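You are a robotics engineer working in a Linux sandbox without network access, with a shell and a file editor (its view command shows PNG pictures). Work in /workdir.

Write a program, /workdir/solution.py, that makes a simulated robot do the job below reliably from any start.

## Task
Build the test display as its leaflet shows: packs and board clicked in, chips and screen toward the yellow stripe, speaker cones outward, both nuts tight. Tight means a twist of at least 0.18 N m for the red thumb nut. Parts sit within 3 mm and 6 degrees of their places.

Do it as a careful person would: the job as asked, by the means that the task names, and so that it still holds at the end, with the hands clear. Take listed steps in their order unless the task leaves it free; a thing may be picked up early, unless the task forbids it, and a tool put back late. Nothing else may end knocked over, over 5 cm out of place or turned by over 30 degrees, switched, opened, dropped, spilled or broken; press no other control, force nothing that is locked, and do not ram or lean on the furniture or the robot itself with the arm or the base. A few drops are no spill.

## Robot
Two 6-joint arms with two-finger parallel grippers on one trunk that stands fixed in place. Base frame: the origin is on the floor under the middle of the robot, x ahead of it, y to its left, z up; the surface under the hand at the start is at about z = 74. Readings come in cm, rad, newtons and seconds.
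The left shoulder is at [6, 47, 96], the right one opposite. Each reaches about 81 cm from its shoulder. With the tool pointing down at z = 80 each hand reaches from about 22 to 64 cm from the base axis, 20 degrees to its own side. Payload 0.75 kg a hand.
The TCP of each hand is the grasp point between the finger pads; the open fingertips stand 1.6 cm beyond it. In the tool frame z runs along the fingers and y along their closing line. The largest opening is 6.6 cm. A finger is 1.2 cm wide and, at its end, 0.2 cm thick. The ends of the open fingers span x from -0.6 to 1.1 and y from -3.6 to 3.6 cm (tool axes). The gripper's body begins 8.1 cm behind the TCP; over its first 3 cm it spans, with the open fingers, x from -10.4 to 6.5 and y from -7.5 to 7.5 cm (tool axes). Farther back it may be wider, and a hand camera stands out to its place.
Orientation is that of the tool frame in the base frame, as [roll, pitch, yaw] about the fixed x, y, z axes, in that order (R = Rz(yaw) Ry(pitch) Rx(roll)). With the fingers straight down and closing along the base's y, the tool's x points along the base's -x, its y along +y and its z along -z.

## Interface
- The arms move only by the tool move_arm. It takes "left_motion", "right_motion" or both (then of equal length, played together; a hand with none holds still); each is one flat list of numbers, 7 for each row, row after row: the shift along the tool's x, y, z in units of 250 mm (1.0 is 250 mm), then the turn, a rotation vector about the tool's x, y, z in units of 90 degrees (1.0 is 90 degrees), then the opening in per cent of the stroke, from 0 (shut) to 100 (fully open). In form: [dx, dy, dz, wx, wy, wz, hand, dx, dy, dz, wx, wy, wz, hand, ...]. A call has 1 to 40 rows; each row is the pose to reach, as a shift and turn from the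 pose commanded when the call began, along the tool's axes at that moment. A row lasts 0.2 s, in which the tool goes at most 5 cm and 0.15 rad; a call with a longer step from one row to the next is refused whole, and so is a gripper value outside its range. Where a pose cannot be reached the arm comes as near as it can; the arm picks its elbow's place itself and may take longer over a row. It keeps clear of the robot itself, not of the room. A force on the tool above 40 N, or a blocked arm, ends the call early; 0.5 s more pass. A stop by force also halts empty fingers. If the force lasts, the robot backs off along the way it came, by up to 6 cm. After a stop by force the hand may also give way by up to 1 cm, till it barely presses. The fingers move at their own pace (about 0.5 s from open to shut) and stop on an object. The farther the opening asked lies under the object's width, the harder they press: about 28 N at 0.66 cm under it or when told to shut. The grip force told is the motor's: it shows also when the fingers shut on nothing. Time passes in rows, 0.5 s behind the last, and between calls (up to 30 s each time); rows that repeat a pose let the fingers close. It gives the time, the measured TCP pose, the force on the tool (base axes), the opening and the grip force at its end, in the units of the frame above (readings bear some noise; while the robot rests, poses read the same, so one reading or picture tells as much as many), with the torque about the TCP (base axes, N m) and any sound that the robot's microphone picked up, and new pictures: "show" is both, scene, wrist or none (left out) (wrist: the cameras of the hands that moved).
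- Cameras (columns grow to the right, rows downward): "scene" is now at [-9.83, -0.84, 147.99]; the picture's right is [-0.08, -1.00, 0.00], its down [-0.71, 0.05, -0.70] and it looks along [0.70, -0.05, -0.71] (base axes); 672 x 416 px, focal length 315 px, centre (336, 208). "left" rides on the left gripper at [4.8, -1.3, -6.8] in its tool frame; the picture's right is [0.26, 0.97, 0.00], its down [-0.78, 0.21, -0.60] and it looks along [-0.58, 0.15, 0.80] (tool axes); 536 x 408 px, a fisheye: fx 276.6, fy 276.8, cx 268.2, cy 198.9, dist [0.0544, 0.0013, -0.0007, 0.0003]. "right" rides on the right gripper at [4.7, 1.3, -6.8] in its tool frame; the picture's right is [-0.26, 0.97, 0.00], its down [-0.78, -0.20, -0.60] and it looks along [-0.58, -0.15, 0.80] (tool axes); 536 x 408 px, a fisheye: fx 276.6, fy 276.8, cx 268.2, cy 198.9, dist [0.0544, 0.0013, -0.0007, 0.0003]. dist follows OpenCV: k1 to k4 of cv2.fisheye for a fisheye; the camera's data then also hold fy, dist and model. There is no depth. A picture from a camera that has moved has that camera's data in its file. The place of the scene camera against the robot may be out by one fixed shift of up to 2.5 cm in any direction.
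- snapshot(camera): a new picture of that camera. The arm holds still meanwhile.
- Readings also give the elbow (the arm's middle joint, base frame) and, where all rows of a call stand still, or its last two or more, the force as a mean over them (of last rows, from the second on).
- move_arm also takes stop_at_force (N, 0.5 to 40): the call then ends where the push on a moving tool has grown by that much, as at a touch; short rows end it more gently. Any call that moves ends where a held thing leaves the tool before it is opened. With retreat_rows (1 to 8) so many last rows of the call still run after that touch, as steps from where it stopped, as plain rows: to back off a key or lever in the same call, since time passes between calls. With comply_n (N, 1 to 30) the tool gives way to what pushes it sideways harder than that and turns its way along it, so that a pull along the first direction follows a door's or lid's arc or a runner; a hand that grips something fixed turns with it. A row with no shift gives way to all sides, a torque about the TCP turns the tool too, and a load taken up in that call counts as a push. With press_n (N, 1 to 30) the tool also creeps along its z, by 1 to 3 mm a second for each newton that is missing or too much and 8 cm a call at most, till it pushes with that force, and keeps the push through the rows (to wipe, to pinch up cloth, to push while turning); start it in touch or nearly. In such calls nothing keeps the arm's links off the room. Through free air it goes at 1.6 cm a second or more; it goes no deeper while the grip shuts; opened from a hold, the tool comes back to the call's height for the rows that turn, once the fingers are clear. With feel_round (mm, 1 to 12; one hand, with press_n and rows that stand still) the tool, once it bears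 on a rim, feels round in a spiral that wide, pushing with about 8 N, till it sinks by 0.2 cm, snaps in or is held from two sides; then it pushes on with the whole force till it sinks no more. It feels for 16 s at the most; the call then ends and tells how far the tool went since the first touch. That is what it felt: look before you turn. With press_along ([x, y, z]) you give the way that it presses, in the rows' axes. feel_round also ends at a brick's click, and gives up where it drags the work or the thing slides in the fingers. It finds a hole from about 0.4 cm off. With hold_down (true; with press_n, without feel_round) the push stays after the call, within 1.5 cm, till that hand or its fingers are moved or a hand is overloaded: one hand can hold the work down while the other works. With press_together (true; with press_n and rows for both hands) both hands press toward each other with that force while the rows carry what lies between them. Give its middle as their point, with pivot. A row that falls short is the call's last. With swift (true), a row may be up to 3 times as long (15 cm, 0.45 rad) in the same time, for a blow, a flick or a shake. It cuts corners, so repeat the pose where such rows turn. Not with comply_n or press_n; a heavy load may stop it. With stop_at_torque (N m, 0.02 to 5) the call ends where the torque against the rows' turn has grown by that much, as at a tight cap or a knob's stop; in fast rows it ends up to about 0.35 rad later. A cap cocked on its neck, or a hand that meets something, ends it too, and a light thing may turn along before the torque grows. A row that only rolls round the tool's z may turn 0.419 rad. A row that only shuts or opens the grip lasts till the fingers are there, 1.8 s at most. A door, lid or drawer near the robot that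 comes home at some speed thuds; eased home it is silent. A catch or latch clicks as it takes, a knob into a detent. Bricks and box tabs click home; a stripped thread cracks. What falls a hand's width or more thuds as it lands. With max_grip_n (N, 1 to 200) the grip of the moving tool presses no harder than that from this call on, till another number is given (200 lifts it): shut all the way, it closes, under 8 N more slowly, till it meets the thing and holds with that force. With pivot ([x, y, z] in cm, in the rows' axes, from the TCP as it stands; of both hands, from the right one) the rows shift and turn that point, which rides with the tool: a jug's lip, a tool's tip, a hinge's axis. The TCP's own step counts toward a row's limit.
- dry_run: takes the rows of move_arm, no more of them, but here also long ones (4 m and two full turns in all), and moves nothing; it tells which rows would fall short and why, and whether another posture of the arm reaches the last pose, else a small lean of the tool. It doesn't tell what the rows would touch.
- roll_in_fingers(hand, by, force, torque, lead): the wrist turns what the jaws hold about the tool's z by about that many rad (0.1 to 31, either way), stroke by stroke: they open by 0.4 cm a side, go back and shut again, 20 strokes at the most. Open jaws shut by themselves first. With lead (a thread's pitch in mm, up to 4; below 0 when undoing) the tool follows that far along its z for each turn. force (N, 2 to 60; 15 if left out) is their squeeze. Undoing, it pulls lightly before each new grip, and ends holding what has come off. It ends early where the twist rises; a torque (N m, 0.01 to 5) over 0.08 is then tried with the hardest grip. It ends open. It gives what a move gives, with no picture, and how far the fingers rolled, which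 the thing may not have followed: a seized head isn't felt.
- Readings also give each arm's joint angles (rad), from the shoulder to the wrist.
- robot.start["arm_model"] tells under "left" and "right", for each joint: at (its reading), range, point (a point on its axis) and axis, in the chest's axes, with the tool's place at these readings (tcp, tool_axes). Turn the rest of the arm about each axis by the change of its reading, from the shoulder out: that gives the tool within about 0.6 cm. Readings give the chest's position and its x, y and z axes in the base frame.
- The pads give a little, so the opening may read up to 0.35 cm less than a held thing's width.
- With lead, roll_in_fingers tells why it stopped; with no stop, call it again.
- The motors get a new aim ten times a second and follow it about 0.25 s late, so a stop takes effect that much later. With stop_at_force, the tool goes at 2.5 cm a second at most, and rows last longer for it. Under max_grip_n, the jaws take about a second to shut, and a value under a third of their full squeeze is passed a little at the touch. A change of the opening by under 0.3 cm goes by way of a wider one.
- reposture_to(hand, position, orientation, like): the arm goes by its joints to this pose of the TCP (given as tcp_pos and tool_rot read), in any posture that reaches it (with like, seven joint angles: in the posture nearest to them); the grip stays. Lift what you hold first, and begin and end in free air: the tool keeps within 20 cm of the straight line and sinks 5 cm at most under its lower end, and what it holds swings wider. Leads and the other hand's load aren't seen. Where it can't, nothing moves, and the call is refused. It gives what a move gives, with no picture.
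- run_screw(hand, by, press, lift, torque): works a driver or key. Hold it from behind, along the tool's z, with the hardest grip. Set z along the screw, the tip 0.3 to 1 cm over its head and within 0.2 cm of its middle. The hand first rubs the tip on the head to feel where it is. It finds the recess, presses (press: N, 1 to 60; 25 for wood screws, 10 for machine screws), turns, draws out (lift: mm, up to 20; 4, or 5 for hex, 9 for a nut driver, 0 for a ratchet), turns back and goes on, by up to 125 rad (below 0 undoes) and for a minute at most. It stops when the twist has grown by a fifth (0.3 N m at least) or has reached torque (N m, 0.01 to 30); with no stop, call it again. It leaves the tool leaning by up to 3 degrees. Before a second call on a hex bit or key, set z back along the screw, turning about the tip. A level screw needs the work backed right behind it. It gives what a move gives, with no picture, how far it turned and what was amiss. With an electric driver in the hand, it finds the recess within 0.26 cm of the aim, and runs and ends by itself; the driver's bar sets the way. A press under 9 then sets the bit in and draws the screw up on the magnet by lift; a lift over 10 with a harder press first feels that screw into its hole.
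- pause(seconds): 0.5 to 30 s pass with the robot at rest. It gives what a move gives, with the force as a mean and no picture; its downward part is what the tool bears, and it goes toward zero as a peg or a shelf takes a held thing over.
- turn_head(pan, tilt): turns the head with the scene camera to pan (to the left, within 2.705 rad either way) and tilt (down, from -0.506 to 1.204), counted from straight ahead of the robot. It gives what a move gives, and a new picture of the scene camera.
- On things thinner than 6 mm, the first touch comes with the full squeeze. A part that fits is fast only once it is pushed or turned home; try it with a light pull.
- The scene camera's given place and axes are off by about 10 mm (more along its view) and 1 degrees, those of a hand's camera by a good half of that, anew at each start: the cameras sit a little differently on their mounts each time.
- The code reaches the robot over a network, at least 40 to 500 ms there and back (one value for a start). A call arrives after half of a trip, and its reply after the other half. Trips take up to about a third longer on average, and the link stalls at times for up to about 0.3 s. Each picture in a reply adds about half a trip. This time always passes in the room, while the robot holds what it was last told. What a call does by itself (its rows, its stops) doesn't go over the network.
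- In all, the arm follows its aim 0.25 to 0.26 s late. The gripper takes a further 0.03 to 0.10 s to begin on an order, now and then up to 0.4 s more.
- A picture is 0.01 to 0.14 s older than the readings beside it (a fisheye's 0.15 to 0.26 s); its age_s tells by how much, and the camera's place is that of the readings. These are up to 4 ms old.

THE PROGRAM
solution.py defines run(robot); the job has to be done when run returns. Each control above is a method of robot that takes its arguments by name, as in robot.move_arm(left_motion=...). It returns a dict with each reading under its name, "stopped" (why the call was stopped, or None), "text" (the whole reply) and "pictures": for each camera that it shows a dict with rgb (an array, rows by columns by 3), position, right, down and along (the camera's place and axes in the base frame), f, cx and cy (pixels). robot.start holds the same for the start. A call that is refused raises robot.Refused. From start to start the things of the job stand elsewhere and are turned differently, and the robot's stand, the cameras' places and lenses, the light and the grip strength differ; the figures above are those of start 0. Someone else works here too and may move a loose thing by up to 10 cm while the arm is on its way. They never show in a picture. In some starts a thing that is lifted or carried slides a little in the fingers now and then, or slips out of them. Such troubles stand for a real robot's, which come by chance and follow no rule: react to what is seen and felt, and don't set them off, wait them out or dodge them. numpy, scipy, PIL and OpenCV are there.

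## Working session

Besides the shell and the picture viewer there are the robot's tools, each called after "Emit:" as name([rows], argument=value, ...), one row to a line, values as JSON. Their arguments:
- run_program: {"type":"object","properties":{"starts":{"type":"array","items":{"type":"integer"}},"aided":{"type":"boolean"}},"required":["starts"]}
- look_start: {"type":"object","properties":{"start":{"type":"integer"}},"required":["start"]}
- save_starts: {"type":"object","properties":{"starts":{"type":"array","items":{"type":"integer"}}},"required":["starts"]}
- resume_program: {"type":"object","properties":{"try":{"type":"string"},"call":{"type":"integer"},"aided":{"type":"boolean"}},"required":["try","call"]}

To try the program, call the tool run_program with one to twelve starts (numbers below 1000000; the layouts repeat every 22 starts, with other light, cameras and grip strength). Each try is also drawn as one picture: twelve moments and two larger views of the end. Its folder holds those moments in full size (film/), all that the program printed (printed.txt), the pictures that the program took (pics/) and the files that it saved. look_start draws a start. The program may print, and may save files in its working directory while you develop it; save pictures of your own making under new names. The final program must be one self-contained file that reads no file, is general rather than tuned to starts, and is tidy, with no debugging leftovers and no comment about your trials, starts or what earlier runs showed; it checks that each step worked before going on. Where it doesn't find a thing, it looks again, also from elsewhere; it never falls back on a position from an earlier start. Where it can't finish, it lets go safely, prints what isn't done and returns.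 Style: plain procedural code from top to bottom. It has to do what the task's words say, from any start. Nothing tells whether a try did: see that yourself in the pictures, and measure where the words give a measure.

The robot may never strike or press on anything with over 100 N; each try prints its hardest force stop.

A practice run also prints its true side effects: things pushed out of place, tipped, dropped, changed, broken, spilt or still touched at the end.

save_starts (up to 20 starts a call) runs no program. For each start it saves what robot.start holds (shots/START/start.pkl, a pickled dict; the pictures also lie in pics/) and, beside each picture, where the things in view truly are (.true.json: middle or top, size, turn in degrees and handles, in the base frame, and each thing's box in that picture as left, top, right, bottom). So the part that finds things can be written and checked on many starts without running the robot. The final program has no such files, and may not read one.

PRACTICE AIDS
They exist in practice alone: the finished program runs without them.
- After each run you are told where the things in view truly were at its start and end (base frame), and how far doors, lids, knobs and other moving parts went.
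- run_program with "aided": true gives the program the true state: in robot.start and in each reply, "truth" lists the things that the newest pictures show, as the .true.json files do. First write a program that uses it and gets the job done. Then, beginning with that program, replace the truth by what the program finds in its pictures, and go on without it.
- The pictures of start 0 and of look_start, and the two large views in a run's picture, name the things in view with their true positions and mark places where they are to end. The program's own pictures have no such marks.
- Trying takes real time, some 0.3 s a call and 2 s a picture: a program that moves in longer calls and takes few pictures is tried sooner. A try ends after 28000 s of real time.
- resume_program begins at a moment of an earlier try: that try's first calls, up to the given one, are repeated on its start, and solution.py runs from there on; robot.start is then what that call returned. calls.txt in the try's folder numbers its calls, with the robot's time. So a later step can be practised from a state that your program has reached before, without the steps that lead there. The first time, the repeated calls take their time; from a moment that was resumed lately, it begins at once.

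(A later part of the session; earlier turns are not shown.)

```bash
cd /workdir && cat src/h_plan.py src/i_look.py
```

```text
# ----------------------------------------------------------------------------------------------
# Planning: which hand takes a part how, so that it can also put it in
# ----------------------------------------------------------------------------------------------
# ways: (turn of the tool about the part in degrees, width gripped); depth: of the fingertips under the top;
# asides: how far from the middle it may be held; turns: how many seatings look the same; draw: lift out of
# its holder; drop: way down into its seat; wiggle: degrees. For those that go in corner first, each along x
# and y: foot: half size; lean: degrees; inset: of the low corner as it dips in; pull: newtons that draw it
# into the seat's corner
def kind_of(ways, depth, asides, turns, draw, drop, wiggle, foot=None, lean=(0, 0), inset=(0, 0), pull=(0, 0)):
    return Record(ways=ways, depth=depth, asides=asides, turns=turns, draw=draw, drop=drop, wiggle=wiggle,
                  foot=foot and np.array(foot), lean=np.array(lean), inset=np.array(inset), pull=np.array(pull))


def across(width):
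    return [(90, width), (270, width)]


KINDS = {
    "pack": kind_of(across(2.0) + [(0, 3.8), (180, 3.8)], 2.8, [0], 2, 2.0, 0.5, 1.5, (1.0, 1.9), (9, 5), (0.22, 0.25), (1.2, 1.2)),
    "board": kind_of(across(0.12), 1.05, [0], 1, 2.2, 0.68, 1.5, (0.06, 2.95), (6, 4), (0.18, 0.25), (1.6, 0.8)),
    "post": kind_of([(a, 2.0) for a in range(0, 360, 90)], 2.8, [0], 4, 3.2, 10.3, 3.0),
    "speaker": kind_of(across(0.5), 1.6, [0, 0.9, -0.9], 1, 2.2, 8.0, 1.5, (0.26, 2.45), (9, 4), (0.18, 0.15), (1.3, 1.0)),
    "wall": kind_of(across(0.5), 1.5, [0, 2, -2], 2, 2.2, 8.0, 0.8, (0.26, 6.23), (9, 2), (0.18, 0.15), (1.3, 1.0)),
    "screen": kind_of(across(0.5), 1.6, [0, 2, -2], 1, 2.2, 8.0, 0.8, (0.26, 6.25), (9, 2), (0.18, 0.15), (1.3, 1.0)),
    "lid": kind_of(across(1.3), 1.4, [0, 1.2, -1.2, 2.4, -2.4], 2, 2.0, 1.8, 0.5),
    "nut": kind_of([(a, 2.5) for a in range(0, 360, 20)], 1.1, [0], 1, 2.0, 0.8, 8.0),
}
# in the leaflet's order: name, kind, place on the base, turn in degrees
SEATS = ([(f"{side} pack", "pack", (1.1, y, 1.2), 0) for side, y in (("left", 2.6), ("right", -2.6))]
         + [("driver board", "board", (-1.4, 0, 1.7), 0)]
         + [(f"{'back' if x > 0 else 'front'} {'left' if y > 0 else 'right'} post", "post", (x, y, 1.2), 0) for x, y in RODS]
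         + [("right speaker", "speaker", (0, -6.8, 1.7), 90), ("left speaker", "speaker", (0, 6.8, 1.7), -90),
            ("back wall", "wall", (3, 0, 1.7), 0), ("screen", "screen", (-3, 0, 1.7), 0), ("lid", "lid", (0, 0, 9.7), 0),
            ("front left nut", "nut", (-3, 6.8, NUT_LEVEL + THREAD), 0), ("back right nut", "nut", (3, -6.8, NUT_LEVEL + THREAD), 0)])
CLICKING = ("pack", "board")
TILTS = np.array([0, 7, -7, 14, -14, 21, -21, 28, -28, 35, -35, 42, -42, 50, -50, 58, -58, 75, -75, 90, -90])
TIPPED_GRIPS = {"pack": [(0, 0, 1.0), (0, 0, 1.6), (0, 0, -1.4), (0, 0, -3.2)], "nut": [(0, 0, 0.3)]}
TRAY_SPOTS = [(x, y, STOCK_LEVEL) for x, y in ((-8.7, -3.5), (-8.7, 0), (-8.7, 3.5), (1.4, -3.5), (1.4, 0), (1.4, 3.5))]
HOP = 4.0  # the cost of setting a part down and taking it anew


def tool_pose(point, yaw, tilt):
    """The tool with its pads at the point, pointing down but for a tilt about its closing line."""
    return pose(point, rot(EZ * yaw) @ rot(EY * -tilt) @ DOWN) @ pose(-PAD)


def grip_at(name, yaw, tilt, off=(0, 0, 0)):
    """The tool's pose in the frame of a part that it holds; a nut lies a little nearer to the wrist's axis."""
    point = np.array([0, 0, SHAPES[name].high[2] - KINDS[name].depth + 0.55]) + off
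    return tool_pose(point, yaw * DEG, tilt * DEG) @ shift(x=0.08 * (name == "nut"))


def corner_pose(kind, corner, depth, inward, leaning, twist=0.0):
    """A part's pose in its seat's frame, leaning on a low corner that lies so deep under the seat's rim."""
    foot, (about_y, about_x) = np.r_[kind.foot * corner, 0], kind.lean * corner * leaning
    place = foot + np.r_[-kind.inset * corner * inward, kind.drop - depth]
    return pose(place, rot(np.array([-about_x, about_y, twist]) * DEG)) @ pose(-foot)


def hover_pose(kind, corner):
    return shift(z=kind.drop + 0.5) if kind.foot is None else corner_pose(kind, corner, -0.5, 1, 1)


def corner_for(job, arm, stop):
    """The seat's corner that lies toward the arm's shoulder, or toward the only post that guides the part."""
    T = job.base.T @ stop.place
    corner = np.where((SHOULDER[arm.name] - T[:3, 3]) @ T[:3, :2] > 0, 1.0, -1.0)
    return np.array([corner[0], stop.guide or corner[1]])


def grips_of(part):
    """The ways to hold a part: the tool's pose in the part's frame, and as it is before the jaws turn the part square."""
    kind, tipped, grips = KINDS[part.name], lean(part.T) > 12 * DEG, []
    twists = (0, 8, -8, 16, -16, 24, -24) if part.name == "lid" else (0,)
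    shifts = [(0, aside, 0) for aside in kind.asides] + TIPPED_GRIPS.get(part.name, []) * int(tipped)
    for (yaw, width), tilt, off, twist in itertools.product(kind.ways, TILTS, shifts, twists):
        if abs(tilt) <= 50 or tipped:
            grips.append(Record(T=grip_at(part.name, yaw, tilt, off), loose=grip_at(part.name, yaw + twist, tilt, off),
                                width=width, tilt=tilt, odd=off[2] != 0,
                                cost=0.3 * (width > 3) + norm(off) / 1.5 + (twist / 10) ** 2))
    return grips


def stop_at(job, T, rise, seat=False, cost=0.0, short=0.0, guide=0):
    """A place for a part: rise is its way up from there, short how far above it the hand lets go."""
    return Record(place=inv(job.base.T) @ T, rise=rise, seat=seat, cost=cost, short=short, guide=guide)


def seats_at(job, name, point, yaw, guide=0):
    kind = KINDS[name]
    shorts = (0, 0.6, 1.2) if kind.drop > 5 and kind.foot is not None else (0,)
    turns = np.arange(kind.turns) * 2 * np.pi / kind.turns
    return [stop_at(job, job.base.T @ pose(point, rot(EZ * (yaw * DEG + a))), kind.drop + 1, True, short * 3 + 3 * abs(guide), short, guide)
            for a in turns for short in shorts]


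def stations_for(job, part, label=None):
    """Where a part can wait for another grip: a speaker in the posts' free slots, what stands well on the table or the tray."""
    stops = []
    if part.name == "speaker":
        for other, name, point, yaw in SEATS:
            if name == "speaker" and other not in job.seated:
                stops += seats_at(job, name, point, yaw + 180) + seats_at(job, name, point, yaw) * (other != label)
        stops += [stop for side in (1, -1) for stop in seats_at(job, "speaker", (-3, side * 3.8, 1.7), 0, side)]
    if part.name in ("pack", "post", "nut"):
        tips = [0, -np.sign(part.T[2, 0]) * 90] if part.name == "pack" and lean(part.T) > 55 * DEG else [0]
        spots = [*job.spots, *apply(job.tray.T, TRAY_SPOTS)]
        for spot, yaw, tip in itertools.product(spots, range(0, 360, 20), tips):
            R = rot(EZ * yaw * DEG) @ rot(EY * tip * DEG)
            height = -((part.shape.outline - part.shape.middle) @ R[2]).min()
            stops.append(stop_at(job, pose(spot + EZ * height, R) @ pose(-part.shape.middle), 2.0))
    return stops


def effort(job, arm, part, stop, grips, first):
    """How awkward each grip is for the arm at a stop."""
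    T, tools = job.base.T @ stop.place, np.array([grip.loose if first else grip.T for grip in grips])
    poses = [shift(z=stop.short) @ T, shift(z=stop.rise) @ T]
    if stop.seat:
        poses.append(shift(z=1.5) @ T @ hover_pose(KINDS[part.name], corner_for(job, arm, stop)))
    slope = np.arccos(np.clip(-(T @ tools)[:, 2, 2], -1, 1)) / DEG
    askew = (np.abs((T @ tools)[:, 2, 1]) > 0.6) | (np.array([grip.odd for grip in grips]) & stop.seat)
    ease = (2.5 if part.name == "nut" else 25) if stop.seat else 40
    return np.max([strain(arm, P @ tools) for P in poses], 0) + np.where(askew, np.inf, (slope / ease) ** 2)


def cheapest_route(table, tolls, goals):
    """The best chain of (from, grip, to) from stop 0 to one of the last stops, in three moves at the most."""
    spent, chains, best = np.r_[0, np.full(len(table) - 1, np.inf)], [[]] * len(table), (np.inf, None)
    for hop in range(3):
        taking = spent[:, None] + table
        putting = taking.min(0) + tolls + table
        grips, sources = putting.argmin(1), taking.argmin(0)
        spent, chains = putting.min(1) + HOP, [chains[sources[g]] + [(sources[g], g, k)] for k, g in enumerate(grips)]
        last = len(table) - goals + spent[-goals:].argmin()
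        best = min(best, (spent[last], chains[last]), key=lambda b: b[0])
        spent[0] = spent[-goals:] = np.inf
    return best


def crowding(job, part, stop, arm, tool, width):
    """The cost of the tightest spot for the opened hand at a stop; what the part rests on only has to be cleared."""
    T = shift(z=stop.short) @ job.base.T @ stop.place
    hand = hand_thing(arm, T @ tool, width + (0.4 if stop.seat else 0.7))
    over = apply(hand.T, hand.shape.outline)[:, 2].min() - apply(T, part.shape.outline)[:, 2].min()
    hand.T = shift(z=np.clip(0.7 - over, 0, 0.4)) @ hand.T
    room = min(room_for(job, hand, [part], 0.7), over + 0.3 * (over > 0.1))
    return np.inf if room < 0.08 else ((0.7 - room) / 0.25) ** 2


def is_free(job, part, stop):
    return stop.seat or room_for(job, thing(part.name, part.shape, shift(z=1.3) @ job.base.T @ stop.place), [part], 1.5) > 1.2


def refuge(job, move):
    """Where the held part can be left in its present grip: on the easiest station, or else where it came from."""
    stops = [stop for stop in stations_for(job, move.part) if not stop.seat and is_free(job, move.part, stop)]
    costs = np.array([effort(job, move.arm, move.part, stop, [move.grip], False)[0] for stop in stops])
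    fitting = (stops[k] for k in np.argsort(costs)
               if costs[k] + crowding(job, move.part, stops[k], move.arm, move.grip.T, move.grip.width) < np.inf)
    return next(fitting, move.start)


def plan(job, part, stations, goals):
    """The first move of the easiest way to bring a part to one of the goals, or None."""
    kind, grips = KINDS[part.name], grips_of(part)
    start = stop_at(job, part.T, kind.drop + 2.5 if part.home is job.base else kind.draw)
    stops, options = [start, *stations, *goals], list(itertools.product(job.arms.values(), grips))
    table = np.array([np.concatenate([effort(job, arm, part, stop, grips, stop is start) for arm in job.arms.values()])
                      + (stop.cost if stop is start or is_free(job, part, stop) else np.inf) for stop in stops])
    tolls, checked, best = np.array([grip.cost for _, grip in options]), set(), (np.inf, None)
    for patience in itertools.count(0.0, 0.05):
        hope, route = cheapest_route(table, tolls, len(goals))
        if best[0] <= hope + patience:
            break
        for k, g in {(k, g) for source, g, target in route for k in (source, target)} - checked:
            arm, grip = options[g]
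            table[k, g] += crowding(job, part, stops[k], arm, grip.T if k else grip.loose, grip.width)
            checked.add((k, g))
        best = min(best, (sum(table[a, g] + tolls[g] + table[b, g] + HOP for a, g, b in route), route), key=lambda b: b[0])
    cost, route = best
    if route is None:
        return None
    trace("plan", part.name, cost, [(options[g][0].name, int(options[g][1].tilt), options[g][1].width, round(options[g][1].cost, 1), stops[k].short) for _, g, k in route])
    arm, grip = options[route[0][1]]
    return Record(part=part, arm=arm, grip=grip, start=start, goal=stops[route[0][2]], last=len(route) == 1, cost=cost)


def next_move(job, label, name, point, yaw):
    """The next move toward filling a seat; where no part can be gripped, one that clears a neighbour out of the way."""
    def best_move():
        moves = [plan(job, part, stations_for(job, part, label), seats_at(job, name, point, yaw)) for part in parts]
        return min(filter(None, moves), key=lambda move: move.cost, default=None)

    things = job.things
    loose = [t for t in things if t.name in KINDS and not among(t, job.seated.values())]
    parts = [t for t in loose if t.name == name]
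    move = best_move()
    for other in [t for t in loose if t.name in ("nut", "post") and any(0 < norm(middle(t) - middle(p)) < 12 for p in parts)]:
        if move:
            break
        job.things = [t for t in things if t is not other]
        helps = best_move()
        job.things = things
        if helps:
            stations = stations_for(job, other)
            for stop in stations:
                stop.cost = -norm(stop.place[:2, 3] - helps.goal.place[:2, 3]) / 2
            move = plan(job, other, [], stations)
            move = move and Record(**{**vars(move), "last": False})
    return move


# ----------------------------------------------------------------------------------------------
# Looking with the hands' cameras
# ----------------------------------------------------------------------------------------------
BACKDROP = shape([box((-50, 50), (-50, 50), (30, 31), GREY, False), box((-31, -30), (-50, 50), (-50, 50), GREY, False)])


def place_view(job, view, T=None):
    """Puts a hand camera's view, and the hands that show in it, where the tool is, or at the tool pose T."""
    arm, other = view.arm, other_arm(job, view.arm)
    T, width = (tool_of(arm), round(arm.width, 2)) if T is None else (T, 6.6)
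    view.T, view.hands = T @ mount_of(arm), [thing("fingers", form, T) for form in finger_shapes(width)]
    view.hands.append(hand_thing(other, tool_of(other), other.width))


def take_view(job, arm):
    view = make_view(order(job, "snapshot", camera=arm.name)["pictures"][arm.name])
    view.arm = arm
    place_view(job, view)
    return view


def in_the_way(job, view, wanted):
    return [t for t in job.things if not among(t, wanted)] + view.hands + [view.table]


def fit_in(job, view, wanted, ways, pivot, riders=(), search=4):
    result = fit(view, wanted, in_the_way(job, view, wanted), ways, pivot, riders, search)
    show(job, view, wanted, result)
    return result


def learn_mount(job, view):
    """Refines the camera's mount from the outline of the empty fingers."""
    response, ways = doubt_in_view(job, view.arm, view.arm)
    tips, behind = view.hands[0], thing("backdrop", BACKDROP, tool_of(view.arm))
    result = fit(view, [tips], [behind], ways, tips.T[:3, 3], search=6)
    trace("mount", view.arm.name, result.score, result.count, ways @ result.values * [10, 10, 10, 57, 57, 57])
    if result.score > 0.55:
        learn(job, response, ways, result, 60)
    place_view(job, view)


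def measure(job, view, item, least=0.42):
    """Learns from where the base, or the part being worked on, shows in a view; tells whether it was seen."""
    response, ways = doubt_in_view(job, view.arm, item)
    wanted, riders = group_of(job, item), []
    if item is job.base:
        wanted = [t for t in wanted if t.name != "post" and t is not job.part]
        riders = [t for t in job.things if not among(t, wanted) and not holder_of(job, t)] + [view.table]
    starts = [t.T for t in wanted + riders]
    result = fit_in(job, view, wanted, ways, item.T[:3, 3], riders, 6 if norm(ways[:3]) > 0.4 else 3)
    for t, T in zip(wanted + riders, starts):
        t.T = T
    seen = result.score > least and result.count > (100 if item is job.base else 15)
    trace("measure", item.name, view.arm.name, result.score, int(result.count), ways @ result.values * [10, 10, 10, 57, 57, 57], "" if seen else "UNSEEN")
    if seen:
        learn(job, response, ways, result, 120 if item is job.base else 25)
        place_view(job, view)
    return seen


def viewpoint(arm, target, distance, swing, dip):
    """The tool's pose with the camera looking at the target, from the shoulder's side but for the swing."""
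    azimuth = np.arctan2(*(target - SHOULDER[arm.name])[1::-1]) + swing * DEG * SIDE[arm.name]
    along = rot(EZ * azimuth) @ rot(EY * dip * DEG) @ EX
    right = rot(EZ * azimuth) @ EY
    return pose(target - along * distance, np.column_stack([right, np.cross(along, right), along])) @ inv(mount_of(arm))


def is_open(job, arm, T, avoid):
    hand = hand_thing(arm, T, 6.6)
    return strain(arm, T) < 3 and room_for(job, hand, arm=arm) >= 2.5 and all(distance_between(hand, t, 4.0) >= 4.0 for t in avoid)


def look_from(job, arm, target, distance, swing, dip):
    """Brings the camera to the free viewpoint that comes nearest to the wish; tells whether there was one."""
    wishes = itertools.product((0, 3, 6, 10, 15), (0, 15, -15, 30, -30), (0, 8, -8, 16, -16, 25))
    for further, aside, steeper in sorted(wishes, key=lambda w: (w[0] / 5) ** 2 + (w[1] / 20) ** 2 + (w[2] / 10) ** 2):
        T = viewpoint(arm, np.asarray(target, float), distance + further, swing + aside, min(dip + steeper, 88))
        if is_open(job, arm, T, ()):
            travel(job, arm, T, 100)
            return True
    return False


def look_at(job, arm, item, target, dips, avoid=(), rank=0):
    """Brings the camera to where it sees the most of a thing (with rank: to another such place); tells whether it could."""
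    view, rated = Record(**vars(arm.lens), arm=arm), []
    for swing, dip in itertools.product(range(-45, 46, 15), dips):
        poses = (viewpoint(arm, target, distance, swing, dip) for distance in (21, 24, 28, 34, 42, 50))
        T = next((T for T in poses if is_open(job, arm, T, avoid)), None)
        if T is not None:
            place_view(job, view, T)
            seen = edge_marks(view, [item], in_the_way(job, view, [item])).weight.sum()
            rated.append((seen / (1 + 0.1 * strain(arm, T) + (swing / 100) ** 2), T))
    rated.sort(key=lambda r: -r[0])
    if rated:
        travel(job, arm, rated[min(3 * rank, len(rated) - 1)][1], 100)
    return bool(rated)


def park(job, arm):
    s = SIDE[arm.name]
    T = tool_pose((24, -s * 36, 103), s * 25 * DEG, 10 * DEG)
    if norm(gap(tool_of(arm), T)[:3]) > 4:
        travel(job, arm, T, None if arm.held else 100)


def nearest_arm(job, point):
    return min(job.arms.values(), key=lambda arm: norm(point - SHOULDER[arm.name]))


def calibrate(job, arm):
    """Learns the arm's errors from views of the base; tells whether enough of them were good."""
    good = 0
    for distance, swing, dip in ((32, -25, 50), (27, 25, 65), (27, 0, 35), (25, -45, 65), (28, 40, 45), (30, -10, 60), (36, 10, 50)):
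        if good < 4 and look_from(job, arm, apply(job.base.T, (0, 0, 5)), distance, swing, dip):
            view = take_view(job, arm)
            if good < 2:
                learn_mount(job, view)
            before = job.base.T[:3, 3]
            good += measure(job, view, job.base)
            shift_all(job, job.base.T[:3, 3] - before)
    return good >= 3


def shift_all(job, step):
    """Corrects the scene camera's place, and with it all that was seen from there but the base."""
    job.scene_shift = job.scene_shift + step
    for item in job.things:
        if not among(item, group_of(job, job.base)):
            item.T = pose(step) @ item.T
```

```bash
cd /workdir && cat src/j_find.py src/e_calib.py src/f_room.py
```

```text
# ----------------------------------------------------------------------------------------------
# Finding things
# ----------------------------------------------------------------------------------------------
TINTS = {"pack": BLUE, "nut": RED}
DECK_SHADOW = 24.0  # up to here the robot's deck may hide the table from the scene camera


def overview(job, attempt):
    """A picture of the scene camera with the arms out of the way."""
    for arm in job.arms.values():
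        park(job, arm)
    pan, tilt = ((0.0, 0.85), (0.25, 0.75), (-0.25, 0.95))[attempt % 3]
    view = make_view(order(job, "turn_head", pan=pan, tilt=tilt)["pictures"]["scene"])
    view.T = pose(job.scene_shift) @ view.T
    return view


def search_table(job, view, group, known):
    """Puts a flat thing, with what stands in it, where it fits the scene picture best; gives the fit's score."""
    level, rated, best = group[0].T[2, 3], [], (0.0, group[0].T)
    for y in (-30, 0, 30):
        grid = np.array(list(itertools.product(np.arange(-22, 22.1), np.arange(-15, 15), [0])))
        centre = np.array([43, y, level])
        grid = grid[[all(box_distance(apply(inv(t.T), [centre + p]) * [1, 1, 0], t.shape) > 3 for t in known) for p in grid]]
        for yaw in np.arange(0, 360, 9) * DEG if len(grid) else ():
            carry_along(group, pose(centre, rot(EZ * yaw)))
            scores = sweep(view, group, [view.table], grid, 2.0)
            rated.append((scores.max(), pose(centre + grid[scores.argmax()], rot(EZ * yaw))))
    for _, T in sorted(rated, key=lambda r: -r[0])[:8]:
        carry_along(group, T)
        score = fit(view, group, known + [view.table], freedom([0.7, 0.7, 0], [0, 0, 4]), T[:3, 3]).score
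        best = max(best, (score, group[0].T), key=lambda r: r[0])
    carry_along(group, best[1])
    trace("scene", group[0].name, best[0], best[1][:2, 3], heading(best[1]) / DEG)
    return best[0]


def tint_map(view, colour):
    """From -1 to 1 for each pixel: how surely it is of the packs' blue or the nuts' red, glare or not."""
    r, g, b = np.moveaxis(view.light, 2, 0)
    if colour == BLUE:
        return np.clip((np.minimum(b - 2.1 * g + 1.1 * r, b - r) / (b + 0.02) - 0.21) / 0.08, -1, 1)
    return np.clip((np.minimum(r - 3 * g + 2 * b, r - b) / (r + 0.03) - 0.3) / 0.2, -1, 1)


def evidence(job, view, colour):
    """For each pixel: what speaks for the colour, for a dark and for a pale face, and how far known things are."""
    height, width = view.rgb.shape[:2]
    pixels = np.stack(np.meshgrid(np.arange(0.5, width, 2), np.arange(0.5, height, 2)), -1).reshape(-1, 2)
    depth, _, known, _ = cast(view.T[:3, 3], rays_of(view, pixels), in_the_way(job, view, []))
    depth, taken = (cv2.resize(np.float32(a).reshape(height // 2, -1), (width, height), interpolation=cv2.INTER_NEAREST)
                    for a in (depth * in_picture(view, pixels, 1), (known == colour).all(1)))
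    tint = tint_map(view, colour)
    bright = view.light.max(2)
    pale = np.clip(bright / np.percentile(view.light, 85) / 0.3, 0, 2) - 1
    hole = 1 - bright / (cv2.morphologyEx(bright, cv2.MORPH_CLOSE, np.ones((9, 9))) + 0.01)
    other = np.maximum(tint_map(view, RED if colour == BLUE else BLUE), 0)
    faces = [np.minimum(tint, 1 - cv2.dilate(taken, np.ones((5, 5)))),
             np.minimum(-tint, -pale) if colour == BLUE else 8 * hole * (tint > 0), np.minimum(-tint, pale * 0.5)]
    return Record(view=view, faces=np.float32(faces * (1 - other)).reshape(3, -1), depth=depth.ravel())


@functools.cache
def skin_of(kind):
    """Points spread over a part, about its middle: their normals, areas and faces (coloured, dark or pale)."""
    form, pieces = SHAPES[kind], []
    spacing = form.radius / 9
    for way in np.vstack([np.eye(3), -np.eye(3)]):
        spans = [np.linspace(-h, h, 2 * int(2 * h / spacing) + 3)[1::2] * (w == 0) for h, w in zip(form.high - form.middle, way)]
        rays = unit(np.unique(list(itertools.product(*spans)), axis=0) - way * 900)
        distance, owner, colour, normal = cast(form.middle + way * 900, rays, [thing(kind, form, np.eye(4))])
        keep = (owner == 0) & (normal @ way > np.abs(normal).max(1) - 1e-3)
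        area = (form.high - form.low)[way == 0].prod() / len(rays)
        face = np.where((colour == TINTS[kind]).all(1), 0, np.where(colour.max(1) < 100, 1, 2))
        pieces.append([a[keep] for a in (way * 900 + rays * distance[:, None], normal * area / np.maximum(normal @ way, 0.5)[:, None], face)])
    return [np.concatenate(p) for p in zip(*pieces)]


def look_up(clue, points):
    """The pixel of each point, and whether it is in plain view."""
    height, width = clue.view.rgb.shape[:2]
    pixels = np.rint(project(clue.view, points)).astype(int)
    index = np.clip(pixels[..., 1], 0, height - 1) * width + np.clip(pixels[..., 0], 0, width - 1)
    return index, np.linalg.norm(points - clue.view.T[:3, 3], axis=-1) < clue.depth[index] + 0.4


def likeness(clues, kind, places, turns):
    """For each pose of a part's middle: the area that shows as it should less the area that doesn't, and both together."""
    local, normals, faces = skin_of(kind)
    points, normals = places[:, None] + local @ turns.transpose(0, 2, 1), normals @ turns.transpose(0, 2, 1)
    score = whole = 0
    for clue in clues:
        index, free = look_up(clue, points)
        area = np.maximum((normals * unit(clue.view.T[:3, 3] - points)).sum(2), 0) * free
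        score, whole = score + (area * clue.faces[faces, index]).sum(1), whole + area.sum(1)
    low = points[..., 2].min(1) - TABLE_TOP
    return score - whole * (np.maximum(-low, 0) + np.maximum(low - 1.3, 0)) * 0.3, whole


def resting_turns(kind):
    tips = [EY * tip for tip in range(0, 91, 15)] + [EX * 90] * (kind == "pack")
    return np.array([rot(EZ * yaw * DEG) @ rot(tip * DEG) for tip in tips for yaw in range(0, 360, 15)])


def search_loose(job, views, kind, around, reach):
    """The part of this kind that best explains the patches of its colour in all the views, or None."""
    clues, dice = [evidence(job, view, TINTS[kind]) for view in views], np.random.default_rng(0)
    steps = np.arange(-reach, reach, 0.5)
    spots = np.array(list(itertools.product(steps + around[0], steps + around[1], TABLE_TOP + np.arange(0.8, 4.5, 0.6))))
    votes = np.array([clue.faces[0, index] * free for clue in clues for index, free in [look_up(clue, spots)]])
    spots = spots[(votes.sum(0) > 1.5) & (votes.min(0) > -0.5) & (spots[:, 0] < job.back + 2)]
    if not len(spots):
        return None
    turns = dice.choice(resting_turns(kind), 4000)
    places = dice.choice(spots, 4000) * [1, 1, 0] + dice.normal(size=(4000, 3)) * 0.3
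    places[:, 2] += TABLE_TOP + 0.5 - (skin_of(kind)[0] @ turns[:, 2].T).min(0)
    scores = np.concatenate([likeness(clues, kind, p, R)[0] for p, R in zip(np.split(places, 10), np.split(turns, 10))])
    for keep, size in [(60, 1.0)] * 3 + [(25, 0.6)] * 4 + [(10, 0.35)] * 4 + [(3, 0.15)] * 4:
        best, rows = np.argsort(-scores)[:keep], np.arange(keep)
        jitter = dice.normal(size=(400 // keep, keep, 6)) * dice.random((400 // keep, keep, 1)) * size * np.repeat([0.5, 0.25], 3)
        jitter[0] = 0
        places = (places[best] + jitter[..., :3]).reshape(-1, 3)
        turns = Rotation.from_rotvec(jitter[..., 3:].reshape(-1, 3)).as_matrix() @ np.tile(turns[best], (400 // keep, 1, 1))
        scores, whole = likeness(clues, kind, places, turns)
        best = scores.reshape(-1, keep).argmax(0) * keep + rows
        places, turns, scores, whole = places[best], turns[best], scores[best], whole[best]
    best = scores.argmax()
    part = thing(kind, SHAPES[kind], pose(places[best], turns[best]) @ pose(-SHAPES[kind].middle))
    trace("loose", kind, scores[best] / whole[best], whole[best], places[best], lean(part.T) / DEG, heading(part.T) / DEG)
    return stand_up(part) if scores[best] > 0.3 * whole[best] and whole[best] > 1.5 * part.shape.radius ** 2 else None


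def stand_up(part):
    """A part that seems to stand nearly upright stands upright, most likely on the table or the tray."""
    if lean(part.T) < (20 if part.name == "nut" else 10) * DEG:
        part.T = pose(middle(part), rot(EZ * heading(part.T))) @ pose(-part.shape.middle)
        level = min((TABLE_TOP, TABLE_TOP + STOCK_LEVEL), key=lambda z: abs(z - part.T[2, 3]))
        if abs(level - part.T[2, 3]) < 0.3:
            part.T[2, 3] = level
    return part


def find_loose(job, kinds, around):
    """Looks for the packs and nuts that are missing, near a place and then farther off; tells whether all are found."""
    def missing(kind):
        return sum(t.name == kind for t in job.things) < 2

    for offset in ((0, 0), (-7, 0), (0, 12), (0, -12), (-8, 24), (-8, -24), (10, 0)):
        target, views = np.r_[around[:2] + offset, TABLE_TOP + 1], []
        arm = nearest_arm(job, target)
        park(job, other_arm(job, arm))
        for distance, swing, dip in ((31, -45, 55), (29, -10, 40), (29, 0, 72), (31, 35, 50)):
            if look_from(job, arm, target, distance, swing, dip):
                views.append(take_view(job, arm))
        for kind in kinds:
            while missing(kind) and len(views) > 1 and (part := search_loose(job, views, kind, target, 18)):
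                job.things.append(part)
        if not any(missing(kind) for kind in kinds):
            return True
    return False


def inspect(job, item, slide, twist):
    """Measures a flat thing with what stands in it, or an upright part, from near by; tells whether it was seen."""
    arm = nearest_arm(job, middle(item))
    park(job, other_arm(job, arm))
    if item is job.base:
        jostle_base(job, slide, twist)
    else:
        attend(job, item, freedom([slide, slide, 0.05], [0.2, 0.2, twist]))
    return any(look_from(job, arm, middle(item), 31, swing, dip) and measure(job, take_view(job, arm), item, 0.35)
               for swing, dip in ((0, 55), (-35, 45), (30, 65)))


def bare_spots(job, view):
    """The places in front of the base where the picture shows nothing but table."""
    def colours(points):
        return np.log(pixel_values(view.light, project(view, points)) + 0.01)

    near = colours(apply(job.base.T, [(-6.5, y, 0) for y in range(-7, 8)]))
    ring = np.array([(r * np.cos(a), r * np.sin(a), 0) for r in (1.2, 2.6) for a in np.arange(8) * np.pi / 4])
    spots = [np.r_[job.base.T[:2, 3] + (x, y), TABLE_TOP] for x, ys in ((-10.6, range(-12, 13, 4)), (-8.8, (-4, 0, 4))) for y in ys]
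    rings = [spot + ring for spot in spots]
    changes = [colours(points[points[:, 0] > min(DECK_SHADOW, points[:, 0].max() - 0.1)]) - np.median(near, 0) for points in rings]
    return [spot for spot, change in zip(spots, changes) if np.abs(change).max() < 0.9 and np.ptp(change, axis=1).max() < 0.35]


def survey(job):
    """Finds the kit and learns the errors of both arms; tells whether that worked."""
    for attempt in range(3):
        view, job.things, scores = overview(job, attempt), [], []
        for name, level in (("base", 0), ("rack", 0), ("tray", 0), ("lid", LID_LEVEL)):
            carrier = thing(name, SHAPES[name], shift(z=TABLE_TOP + level))
            group = [carrier] + [thing(part, SHAPES[part], carrier.T @ shift(x, y, STOCK_LEVEL), carrier) for part, x, y in STOCK.get(name, [])]
            scores.append(search_table(job, view, group, job.things))
            job.things += group
        job.base, rack, job.tray, lid = (t for t in job.things if t.home is None)
        job.back, seeming = job.base.T[0, 3] + 22, job.base.T
        jostle_base(job, 1.5, 2.0)
        if min(scores) > 0.3 and all(park(job, other_arm(job, arm)) or calibrate(job, arm) for arm in job.arms.values()):
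            view.T = job.base.T @ inv(seeming) @ view.T
            job.back, job.spots = job.base.T[0, 3] + 22, bare_spots(job, view)
            trace("SPOTS", len(job.spots))
            if all(inspect(job, item, 0.9, 3.0) for item in (job.tray, lid, rack)):
                return find_loose(job, ("pack", "nut"), middle(job.tray)) or any(t.name == "pack" for t in job.things)
    return False


def find_again(job, item):
    """Looks for a thing that is not where it was thought to be; tells whether it is found."""
    trace("FIND AGAIN", item.name)
    if item.name in TINTS:
        job.things, job.part = [t for t in job.things if t is not item], None
        return find_loose(job, [item.name], middle(item))
    if inspect(job, item, 0.8, 6.0):
        return True
    group = group_of(job, item.home or item)
    for attempt in range(3):
        view = overview(job, attempt)
        others = [t for t in job.things if not among(t, group) and t.name not in TINTS and not holder_of(job, t)]
        if search_table(job, view, group, others) > 0.3 and inspect(job, group[0], 0.9, 3.0):
            return True
    return False


# ----------------------------------------------------------------------------------------------
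# What is not known exactly, in one Kalman filter. For each arm: six joint offsets, a shift of the
# shoulder, the camera's mount, and an error of the present posture. Then the loose base's place on
# the table, and the pose of the part being worked on (in the hand's frame while it is held)
# ----------------------------------------------------------------------------------------------
POSTURE_DOUBT = np.r_[[0.07] * 3, [0.16 * DEG] * 3]
ARM_DOUBT = np.r_[np.array([2.0, 0.8, 0.8, 2.0, 2.0, 2.2]) * DEG, 1.5, 1.5, 0.5, [0.45] * 3, [0.45 * DEG] * 3, POSTURE_DOUBT]
SPAN = {"left": np.arange(0, 21), "right": np.arange(21, 42)}
BASE, PART, UNKNOWNS = np.arange(42, 45), np.arange(45, 51), 51
ON_TABLE = np.eye(6)[:, [0, 1, 5]]


def make_arm(hand, reply):
    T = read_pose(reply, hand)
    q = inverse(hand, T)
    lens = make_view(reply["pictures"][hand])
    return Record(name=hand, errors=np.zeros(21), q=q, aim=q, play=np.zeros(6), load=np.zeros(6), opening=100.0,
                  width=reply[hand + "_gripper_width"], lens=lens, mount=inv(T) @ lens.T, held=None, grip=None)


def make_job(robot):
    return Record(robot=robot, arms={hand: make_arm(hand, robot.start) for hand in HANDS}, things=[], seated={}, done=[],
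                  doubt=np.diag(np.r_[ARM_DOUBT, ARM_DOUBT, np.zeros(9)] ** 2), base=None, part=None, back=200.0,
                  tray=None, spots=[], scene_shift=np.zeros(3), heard="")


def group_of(job, carrier):
    return [carrier] + [t for t in job.things if t.home is carrier]


def other_arm(job, arm):
    return job.arms["left" if arm.name == "right" else "right"]


def holder_of(job, part):
    return next((arm for arm in job.arms.values() if arm.held is part), None)


def tool_at(arm, q, errors=None):
    errors = arm.errors if errors is None else errors
    return nudge(pose(errors[6:9]) @ forward(arm.name, q + errors[:6])[0], errors[15:])


def tool_of(arm):
    return tool_at(arm, arm.q)


def joints_for(arm, T):
    return inverse(arm.name, pose(-arm.errors[6:9]) @ nudge(T, -arm.errors[15:])) - arm.errors[:6]


def mount_of(arm, errors=None):
    return nudge(arm.mount, (arm.errors if errors is None else errors)[9:15])


def loosen(job, span, ways, keep=1.0):
    """Adds to the doubt about some unknowns, keeping a share of what was known of them."""
    job.doubt[span] *= keep
    job.doubt[:, span] *= keep
    job.doubt[np.ix_(span, span)] += ways @ ways.T


def note_posture(job, arm, q):
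    keep = np.exp(-norm(q - arm.q) / 0.9)
    arm.q, arm.errors = q, np.r_[arm.errors[:15], arm.errors[15:] * keep]
    loosen(job, SPAN[arm.name][15:], np.diag(POSTURE_DOUBT) * np.sqrt(1 - keep * keep), keep)
    if arm.held:
        arm.held.T = tool_of(arm) @ arm.grip


def jostle_base(job, slide, twist):
    loosen(job, BASE, np.diag([slide, slide, twist * DEG]))


def attend(job, part, ways, pivot=None):
    """Makes this the part being worked on; it may be off by the ways, turning about the pivot."""
    holder = holder_of(job, part)
    origin = (holder.grip if holder else part.T)[:3, 3]
    lever = np.zeros(3) if pivot is None else origin - pivot
    job.part = part
    loosen(job, PART, np.vstack([ways[:3] + np.cross(ways[3:].T, lever).T, ways[3:]]), 0.0)


def pose_if(job, item, step):
    """Where a thing or a hand would be if the unknowns were changed by the step."""
    def tool(arm):
        return tool_at(arm, arm.q, arm.errors + step[SPAN[arm.name]])

    if item.name in HANDS:
        return tool(item)
    if item is job.base:
        return nudge(item.T, ON_TABLE @ step[BASE])
    holder = holder_of(job, item)
    return tool(holder) @ nudge(holder.grip, step[PART]) if holder else nudge(item.T, step[PART])


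def doubt_in_view(job, arm, item):
    """How a thing's seeming pose in the arm's camera answers to the unknowns, and the ways in which it may be off."""
    def seen(step):
        return camera @ inv(pose_if(job, arm, step) @ mount_of(arm, arm.errors + step[SPAN[arm.name]])) @ pose_if(job, item, step)

    camera = tool_of(arm) @ mount_of(arm)
    here = seen(np.zeros(UNKNOWNS))
    response = np.array([gap(here, seen(step)) for step in np.eye(UNKNOWNS) * 1e-4]).T * 1e4
    return response, np.linalg.cholesky(response @ job.doubt @ response.T + np.diag([0.01] * 3 + [0.03 * DEG] * 3) ** 2)


def learn(job, response, ways, result, worth):
    """Updates the unknowns from a fit, which counts for so many independent marks at the most."""
    information, share = np.linalg.inv(result.spread), min(1.0, worth / result.count)
    spread = np.linalg.inv(share * information + (1 - share) * np.eye(6))
    gain = job.doubt @ response.T @ np.linalg.inv(ways).T
    step = gain @ spread @ information @ result.values * share
    job.doubt = job.doubt - gain @ (np.eye(6) - spread) @ gain.T
    carry_along([t for t in group_of(job, job.base) if t is not job.part], nudge(job.base.T, ON_TABLE @ step[BASE]))
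    if job.part and not holder_of(job, job.part):
        carry_along(group_of(job, job.part), nudge(job.part.T, step[PART]))
    for arm in job.arms.values():
        arm.errors = arm.errors + step[SPAN[arm.name]]
        if arm.held:
            arm.grip = nudge(arm.grip, step[PART])
            arm.held.T = tool_of(arm) @ arm.grip


# ----------------------------------------------------------------------------------------------
# Room: how near the hand and what it holds come to the things on the table
# ----------------------------------------------------------------------------------------------
def box_distance(points, form):
    over = np.maximum(form.bulk[:, None, :, 0] - points, points - form.bulk[:, None, :, 1])
    return float((np.linalg.norm(np.maximum(over, 0), axis=2) + np.minimum(over.max(2), 0)).min(initial=9.0))


def within(points, form, margin):
    return points[((points > form.low - margin) & (points < form.high + margin)).all(1)]


def distance_between(a, b, far=3.0):
    """The least distance between two things, up to far; below 0 where they overlap."""
    least = far
    if norm(apply(a.T, a.shape.middle) - apply(b.T, b.shape.middle)) > a.shape.radius + b.shape.radius + far:
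        return least
    for one, other in ((a, b), (b, a)):
        points = within(apply(inv(other.T) @ one.T, one.shape.outline), other.shape, far)
        if len(points) and other.name == "hand":
            least = min(least, *((points @ s.planes[:, :3].T + s.planes[:, 3]).max(1).min() for s in other.shape.solids))
        elif len(points):
            least = min(least, box_distance(points, other.shape))
    return least


def hand_thing(arm, T, width):
    return thing("hand", hand_shape(arm.name, round(min(width, 6.6) + 0.05, 1)), T)


def room_for(job, item, skip=(), far=3.0, arm=None):
    """How far a hand or a part stays from the table, the robot, the leaflets behind the work, the things and arm's other hand."""
    points = apply(item.T, item.shape.outline)
    height = points[:, 2] - TABLE_TOP
    least = min(far, height.min(), (job.back + 0.35 * height - points[:, 0]).min())
    offset = sum(a.errors[6:9] for a in job.arms.values()) / 2
    least = min(least, box_distance(within(points - offset, ROBOT, far + 1.4), ROBOT) - 1.4)
    for other in job.things:
        if not any(other is s for s in skip) and not any(other is a.held for a in job.arms.values()):
            least = min(least, distance_between(item, other, far))
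    if arm:
        other = other_arm(job, arm)
        least = min(least, distance_between(item, hand_thing(other, tool_of(other), other.width), far))
    return least


def strain(arm, T):
    """How awkward a tool pose, or each of a stack, is for the arm; infinite where it is out of reach."""
    q = inverse(arm.name, pose(-arm.errors[6:9]) @ T) - arm.errors[:6]
    bend, roll, pitch, spin = q[..., 2] - ELBOW_BEND, q[..., 3], q[..., 4], q[..., 5]
    beyond = (bend < 0.3) | (pitch < 0.4) | (np.abs(roll) > 1.45) | ((q < JOINT_LOW + 0.12) | (q > JOINT_HIGH - 0.12)).any(-1)
    cost = (np.maximum(0.85 - bend, 0) / 0.3) ** 2 + (np.maximum(0.8 - pitch, 0) / 0.4) ** 2 + (spin / 3) ** 2 * 0.5
    return np.where(beyond, np.inf, cost)
```

```bash
cd /workdir && ls runs/016_start33 | head -20; grep -n "twist\|stroke\|SCREW" runs/016_start33/trace.txt | tail -50; cat dev/shim.py 2>/dev/null | head -80; cat build.py
```

```text
calls.txt
film
film.png
fits
log.txt
pics
printed.txt
solution.py
state_0399.pkl
state_0491.pkl
state_0578.pkl
trace.txt
41:422 859s SCREW left 76 0.00
47:431 886s stroke 4.81 False [-2.96 6.69 10.6] 2.37
52:438 913s stroke 9.62 False [-2.97 6.69 10.6] 2.34
56:444 936s stroke 14.43 False [-2.96 6.68 10.5] 2.34
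59:449 959s stroke 19.24 False [-2.96 6.67 10.4] 2.34
63:455 986s stroke 24.05 False [-2.97 6.63 10.4] 2.34
66:460 1010s stroke 28.86 False [-2.97 6.65 10.3] 2.34
69:465 1035s stroke 33.67 False [-2.96 6.64 10.2] 2.34
72:470 1058s stroke 38.48 False [-2.95 6.62 10.2] 2.34
76:475 1072s stroke 38.98 True [-2.95 6.63 10.2] 2.34
80:481 1078s twist 0 0.01 2.34
81:482 1079s twist 1 0.09 2.30
82:483 1080s twist 2 0.24 2.30
83:484 1081s twist 3 0.28 2.30
84:485 1082s twist 4 0.32 2.30
85:486 1083s twist 5 0.36 2.30
86:487 1084s twist 6 0.44 2.30
118:512 1129s SCREW right 76 0.00
124:522 1166s stroke 4.81 False [3.02 -6.81 10.6] 2.34
127:527 1190s stroke 9.62 False [3.04 -6.83 10.5] 2.34
130:532 1215s stroke 14.43 False [3.04 -6.84 10.5] 2.34
133:537 1240s stroke 19.24 False [3.05 -6.83 10.4] 2.34
136:542 1266s stroke 24.05 False [3.06 -6.85 10.3] 2.34
139:547 1290s stroke 28.86 False [3.06 -6.84 10.3] 2.34
142:552 1313s stroke 33.67 False [3.08 -6.85 10.2] 2.34
145:557 1339s stroke 38.48 False [3.08 -6.85 10.1] 2.34
149:562 1353s stroke 39.00 True [3.07 -6.84 10.1] 2.34
153:568 1360s twist 0 0.28 2.46
154:569 1361s twist 1 0.23 2.46
155:570 1362s twist 2 0.35 2.46
156:571 1363s twist 3 0.34 2.46
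157:572 1364s twist 4 0.35 2.50
158:573 1365s twist 5 0.36 2.50
159:574 1366s twist 6 0.27 2.50


# ======================= DEV SHIM =======================
import os, pickle, time, json, sys
np.set_printoptions(precision=2, suppress=True, linewidth=220)
DEV = Record(calls=0, clock=0.0, shown=0, t0=time.time(), pic=None, start=int(os.getcwd().split('start')[-1].split('_')[0]) if 'start' in os.getcwd() else -1, quiet=False, truth={})
LIMIT = 2400
def fmt(a):
    if isinstance(a, (float, np.floating)): return '%.2f' % a
    if isinstance(a, np.ndarray): return '[' + ' '.join('%.2f' % x if abs(x) < 10 else '%.1f' % x for x in a.ravel()) + ']'
    return str(a)
def trace(*a):
    with open('trace.txt', 'a') as f: print('%d %.0fs' % (DEV.calls, DEV.clock), *[fmt(x) for x in a], file=f)
def show(job, view, wanted, result):
    if DEV.quiet: return
    os.makedirs('fits', exist_ok=True); DEV.shown += 1
    m = getattr(result, 'marks', None); px = np.zeros((0, 2)); q = np.zeros(0)
    if m is not None:
        F = np.array([i.T for i in wanted])[m.owner]; px = project(view, np.einsum('nij,nj->ni', F[:, :3, :3], m.local) + F[:, :3, 3]); q = result.quality
    name = 'fits/%04d_%04d_%s.pkl' % (DEV.calls, DEV.shown, wanted[0].name)
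    pickle.dump(dict(px=px.astype(np.float32), q=q.astype(np.float32), score=result.score, count=result.count, T=view.T, pic=getattr(view, 'file', None), centre=project(view, apply(wanted[0].T, wanted[0].shape.middle)),
                     wanted=[(t.name, t.T) for t in wanted], arm=getattr(getattr(view, 'arm', None), 'name', 'scene'), widths={h: a.width for h, a in job.arms.items()}), open(name, 'wb'))
_make_view = make_view
def make_view(picture):
    view = _make_view(picture); view.file = picture.get('file'); return view
def _wrap(robot):
    def method(name):
        def go(**kw):
            if DEV.clock > LIMIT: raise TimeoutError('dev limit')
            reply = getattr(robot, name)(**kw)
            DEV.calls += 1; DEV.clock = reply.get('clock', DEV.clock)
            for cam, p in reply.get('pictures', {}).items():
                os.makedirs('fits', exist_ok=True); p['file'] = os.path.abspath('fits/pic_%04d_%s.pkl' % (DEV.calls, cam)); pickle.dump(p, open(p['file'], 'wb'))
            if 'truth' in reply: DEV.truth = reply['truth']
            odd = {k: v for k, v in kw.items() if not k.endswith('_motion')}
            with open('log.txt', 'a') as f: f.write('#%d %s %s rows=%s\n%s\n' % (DEV.calls, name, odd, [len(v) // 7 for k, v in kw.items() if k.endswith('_motion')], reply['text']))
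            if reply.get('stopped'): trace('STOPPED', reply['stopped'])
            for l in reply['text'].splitlines():
                if 'heard' in l or 'out of reach' in l: trace(l[:30], l[-90:] if len(l) > 120 else l[30:])
            return reply
        return go
    return Record(start=robot.start, Refused=robot.Refused, **{n: method(n) for n in 'move_arm snapshot dry_run roll_in_fingers reposture_to pause turn_head'.split()})
def Corner(job, arm, seat, foot, corner):
    part = arm.held
    return ' '.join(fmt(x) for x in (off_seat(part, job.base.T @ seat, foot) * 10 * np.r_[corner, 1] - [0, 0, KINDS[part.name].drop * 10], gap(job.base.T @ seat, part.T)[3:] / DEG, arm.width))
def dump_job(job, path):
    robot, job.robot = job.robot, None; keep = [(t, t.shape) for t in job.things if t.name in SHAPES]
    for a in job.arms.values(): a.lens.rgb = np.broadcast_to(np.uint8(0), a.lens.rgb.shape[:2] + (1,)); a.lens.light = None
    for t, _ in keep: t.shape = None
    pickle.dump((job, DEV.calls), open(path, 'wb')); job.robot = robot
    for t, s in keep: t.shape = s
_take_view = take_view
def take_view(job, arm):
    view = _take_view(job, arm); dump_job(job, 'fits/job_%04d.pkl' % DEV.calls); return view
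def checkpoint(job, label):
    dump_job(job, 'state_%04d.pkl' % DEV.calls)
def restore(path, robot):
    job, DEV.calls = pickle.load(open(path, 'rb')); job.robot = robot
    for t in job.things: t.shape = SHAPES.get(t.name, t.shape)
    return job
NAMES = {'screen panel': 'screen', 'back wall': 'wall', 'display lid': 'lid', 'slotted post': 'post', 'speaker plate': 'speaker', 'driver board': 'board', 'battery pack': 'pack', 'red thumb nut': 'nut', 'display base': 'base', 'post board': 'tray', 'panel rack': 'rack'}
def true_things(tr):
    out = []
    for x in tr:
        n = NAMES.get(x['name'])
        if n:
            c = x['centre']; T = pose([c[0], c[1], c[2] - x['size'][2] / 2 if n not in ('tray', 'rack', 'base') else 74], rot(EZ * (x['yaw'] + 90) * DEG))
            out.append(thing(n, SHAPES[n], T @ (shift(x=-.32) if n == 'speaker' else shift(x=.1) if n == 'board' else np.eye(4)))); out[-1].tilt = x['tilt']
    return out
def seed(s):
    import glob
    tr = []
    for f in glob.glob(f'/workdir/shots/{s % 22}/**/*.true.json', recursive=True):
        for x in json.load(open(f))['things']:
            if not any(x['name'] == y['name'] and x['centre'] == y['centre'] for y in tr): tr.append(x)
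    T = true_things(tr); get = lambda n: [t for t in T if t.name == n]
    def add(n, P): T.append(thing(n, SHAPES[n], pose(np.r_[P[:2, 3], 74], P[:3, :3]))); T[-1].tilt = 0
    if not get('base'): add('base', pose({8: (40.5, .5, 74), 21: (40.5, 10.5, 74)}[s % 22]))
    if not get('rack'): add('rack', get('screen')[0].T @ shift(10.5))
#!/usr/bin/env python3
"""build.py final | build.py dev/expN.py"""
import sys,glob,re
src=''.join(open(f).read() for f in sorted(glob.glob('/workdir/src/[a-z]_*.py')))
if sys.argv[1]=='final':
    src=''.join(l for l in src.splitlines(True) if not re.match(r'\s*(trace|show|checkpoint)\(',l))
else:
    src+=open('/workdir/dev/shim.py').read()+'\n'+open(sys.argv[1]).read()
    if len(sys.argv)>2: src+='\n'+'\n'.join(sys.argv[2:])+'\n'
compile(src,'solution.py','exec'); open('/workdir/solution.py','w').write(src); print(len(src.splitlines()),'lines')
```

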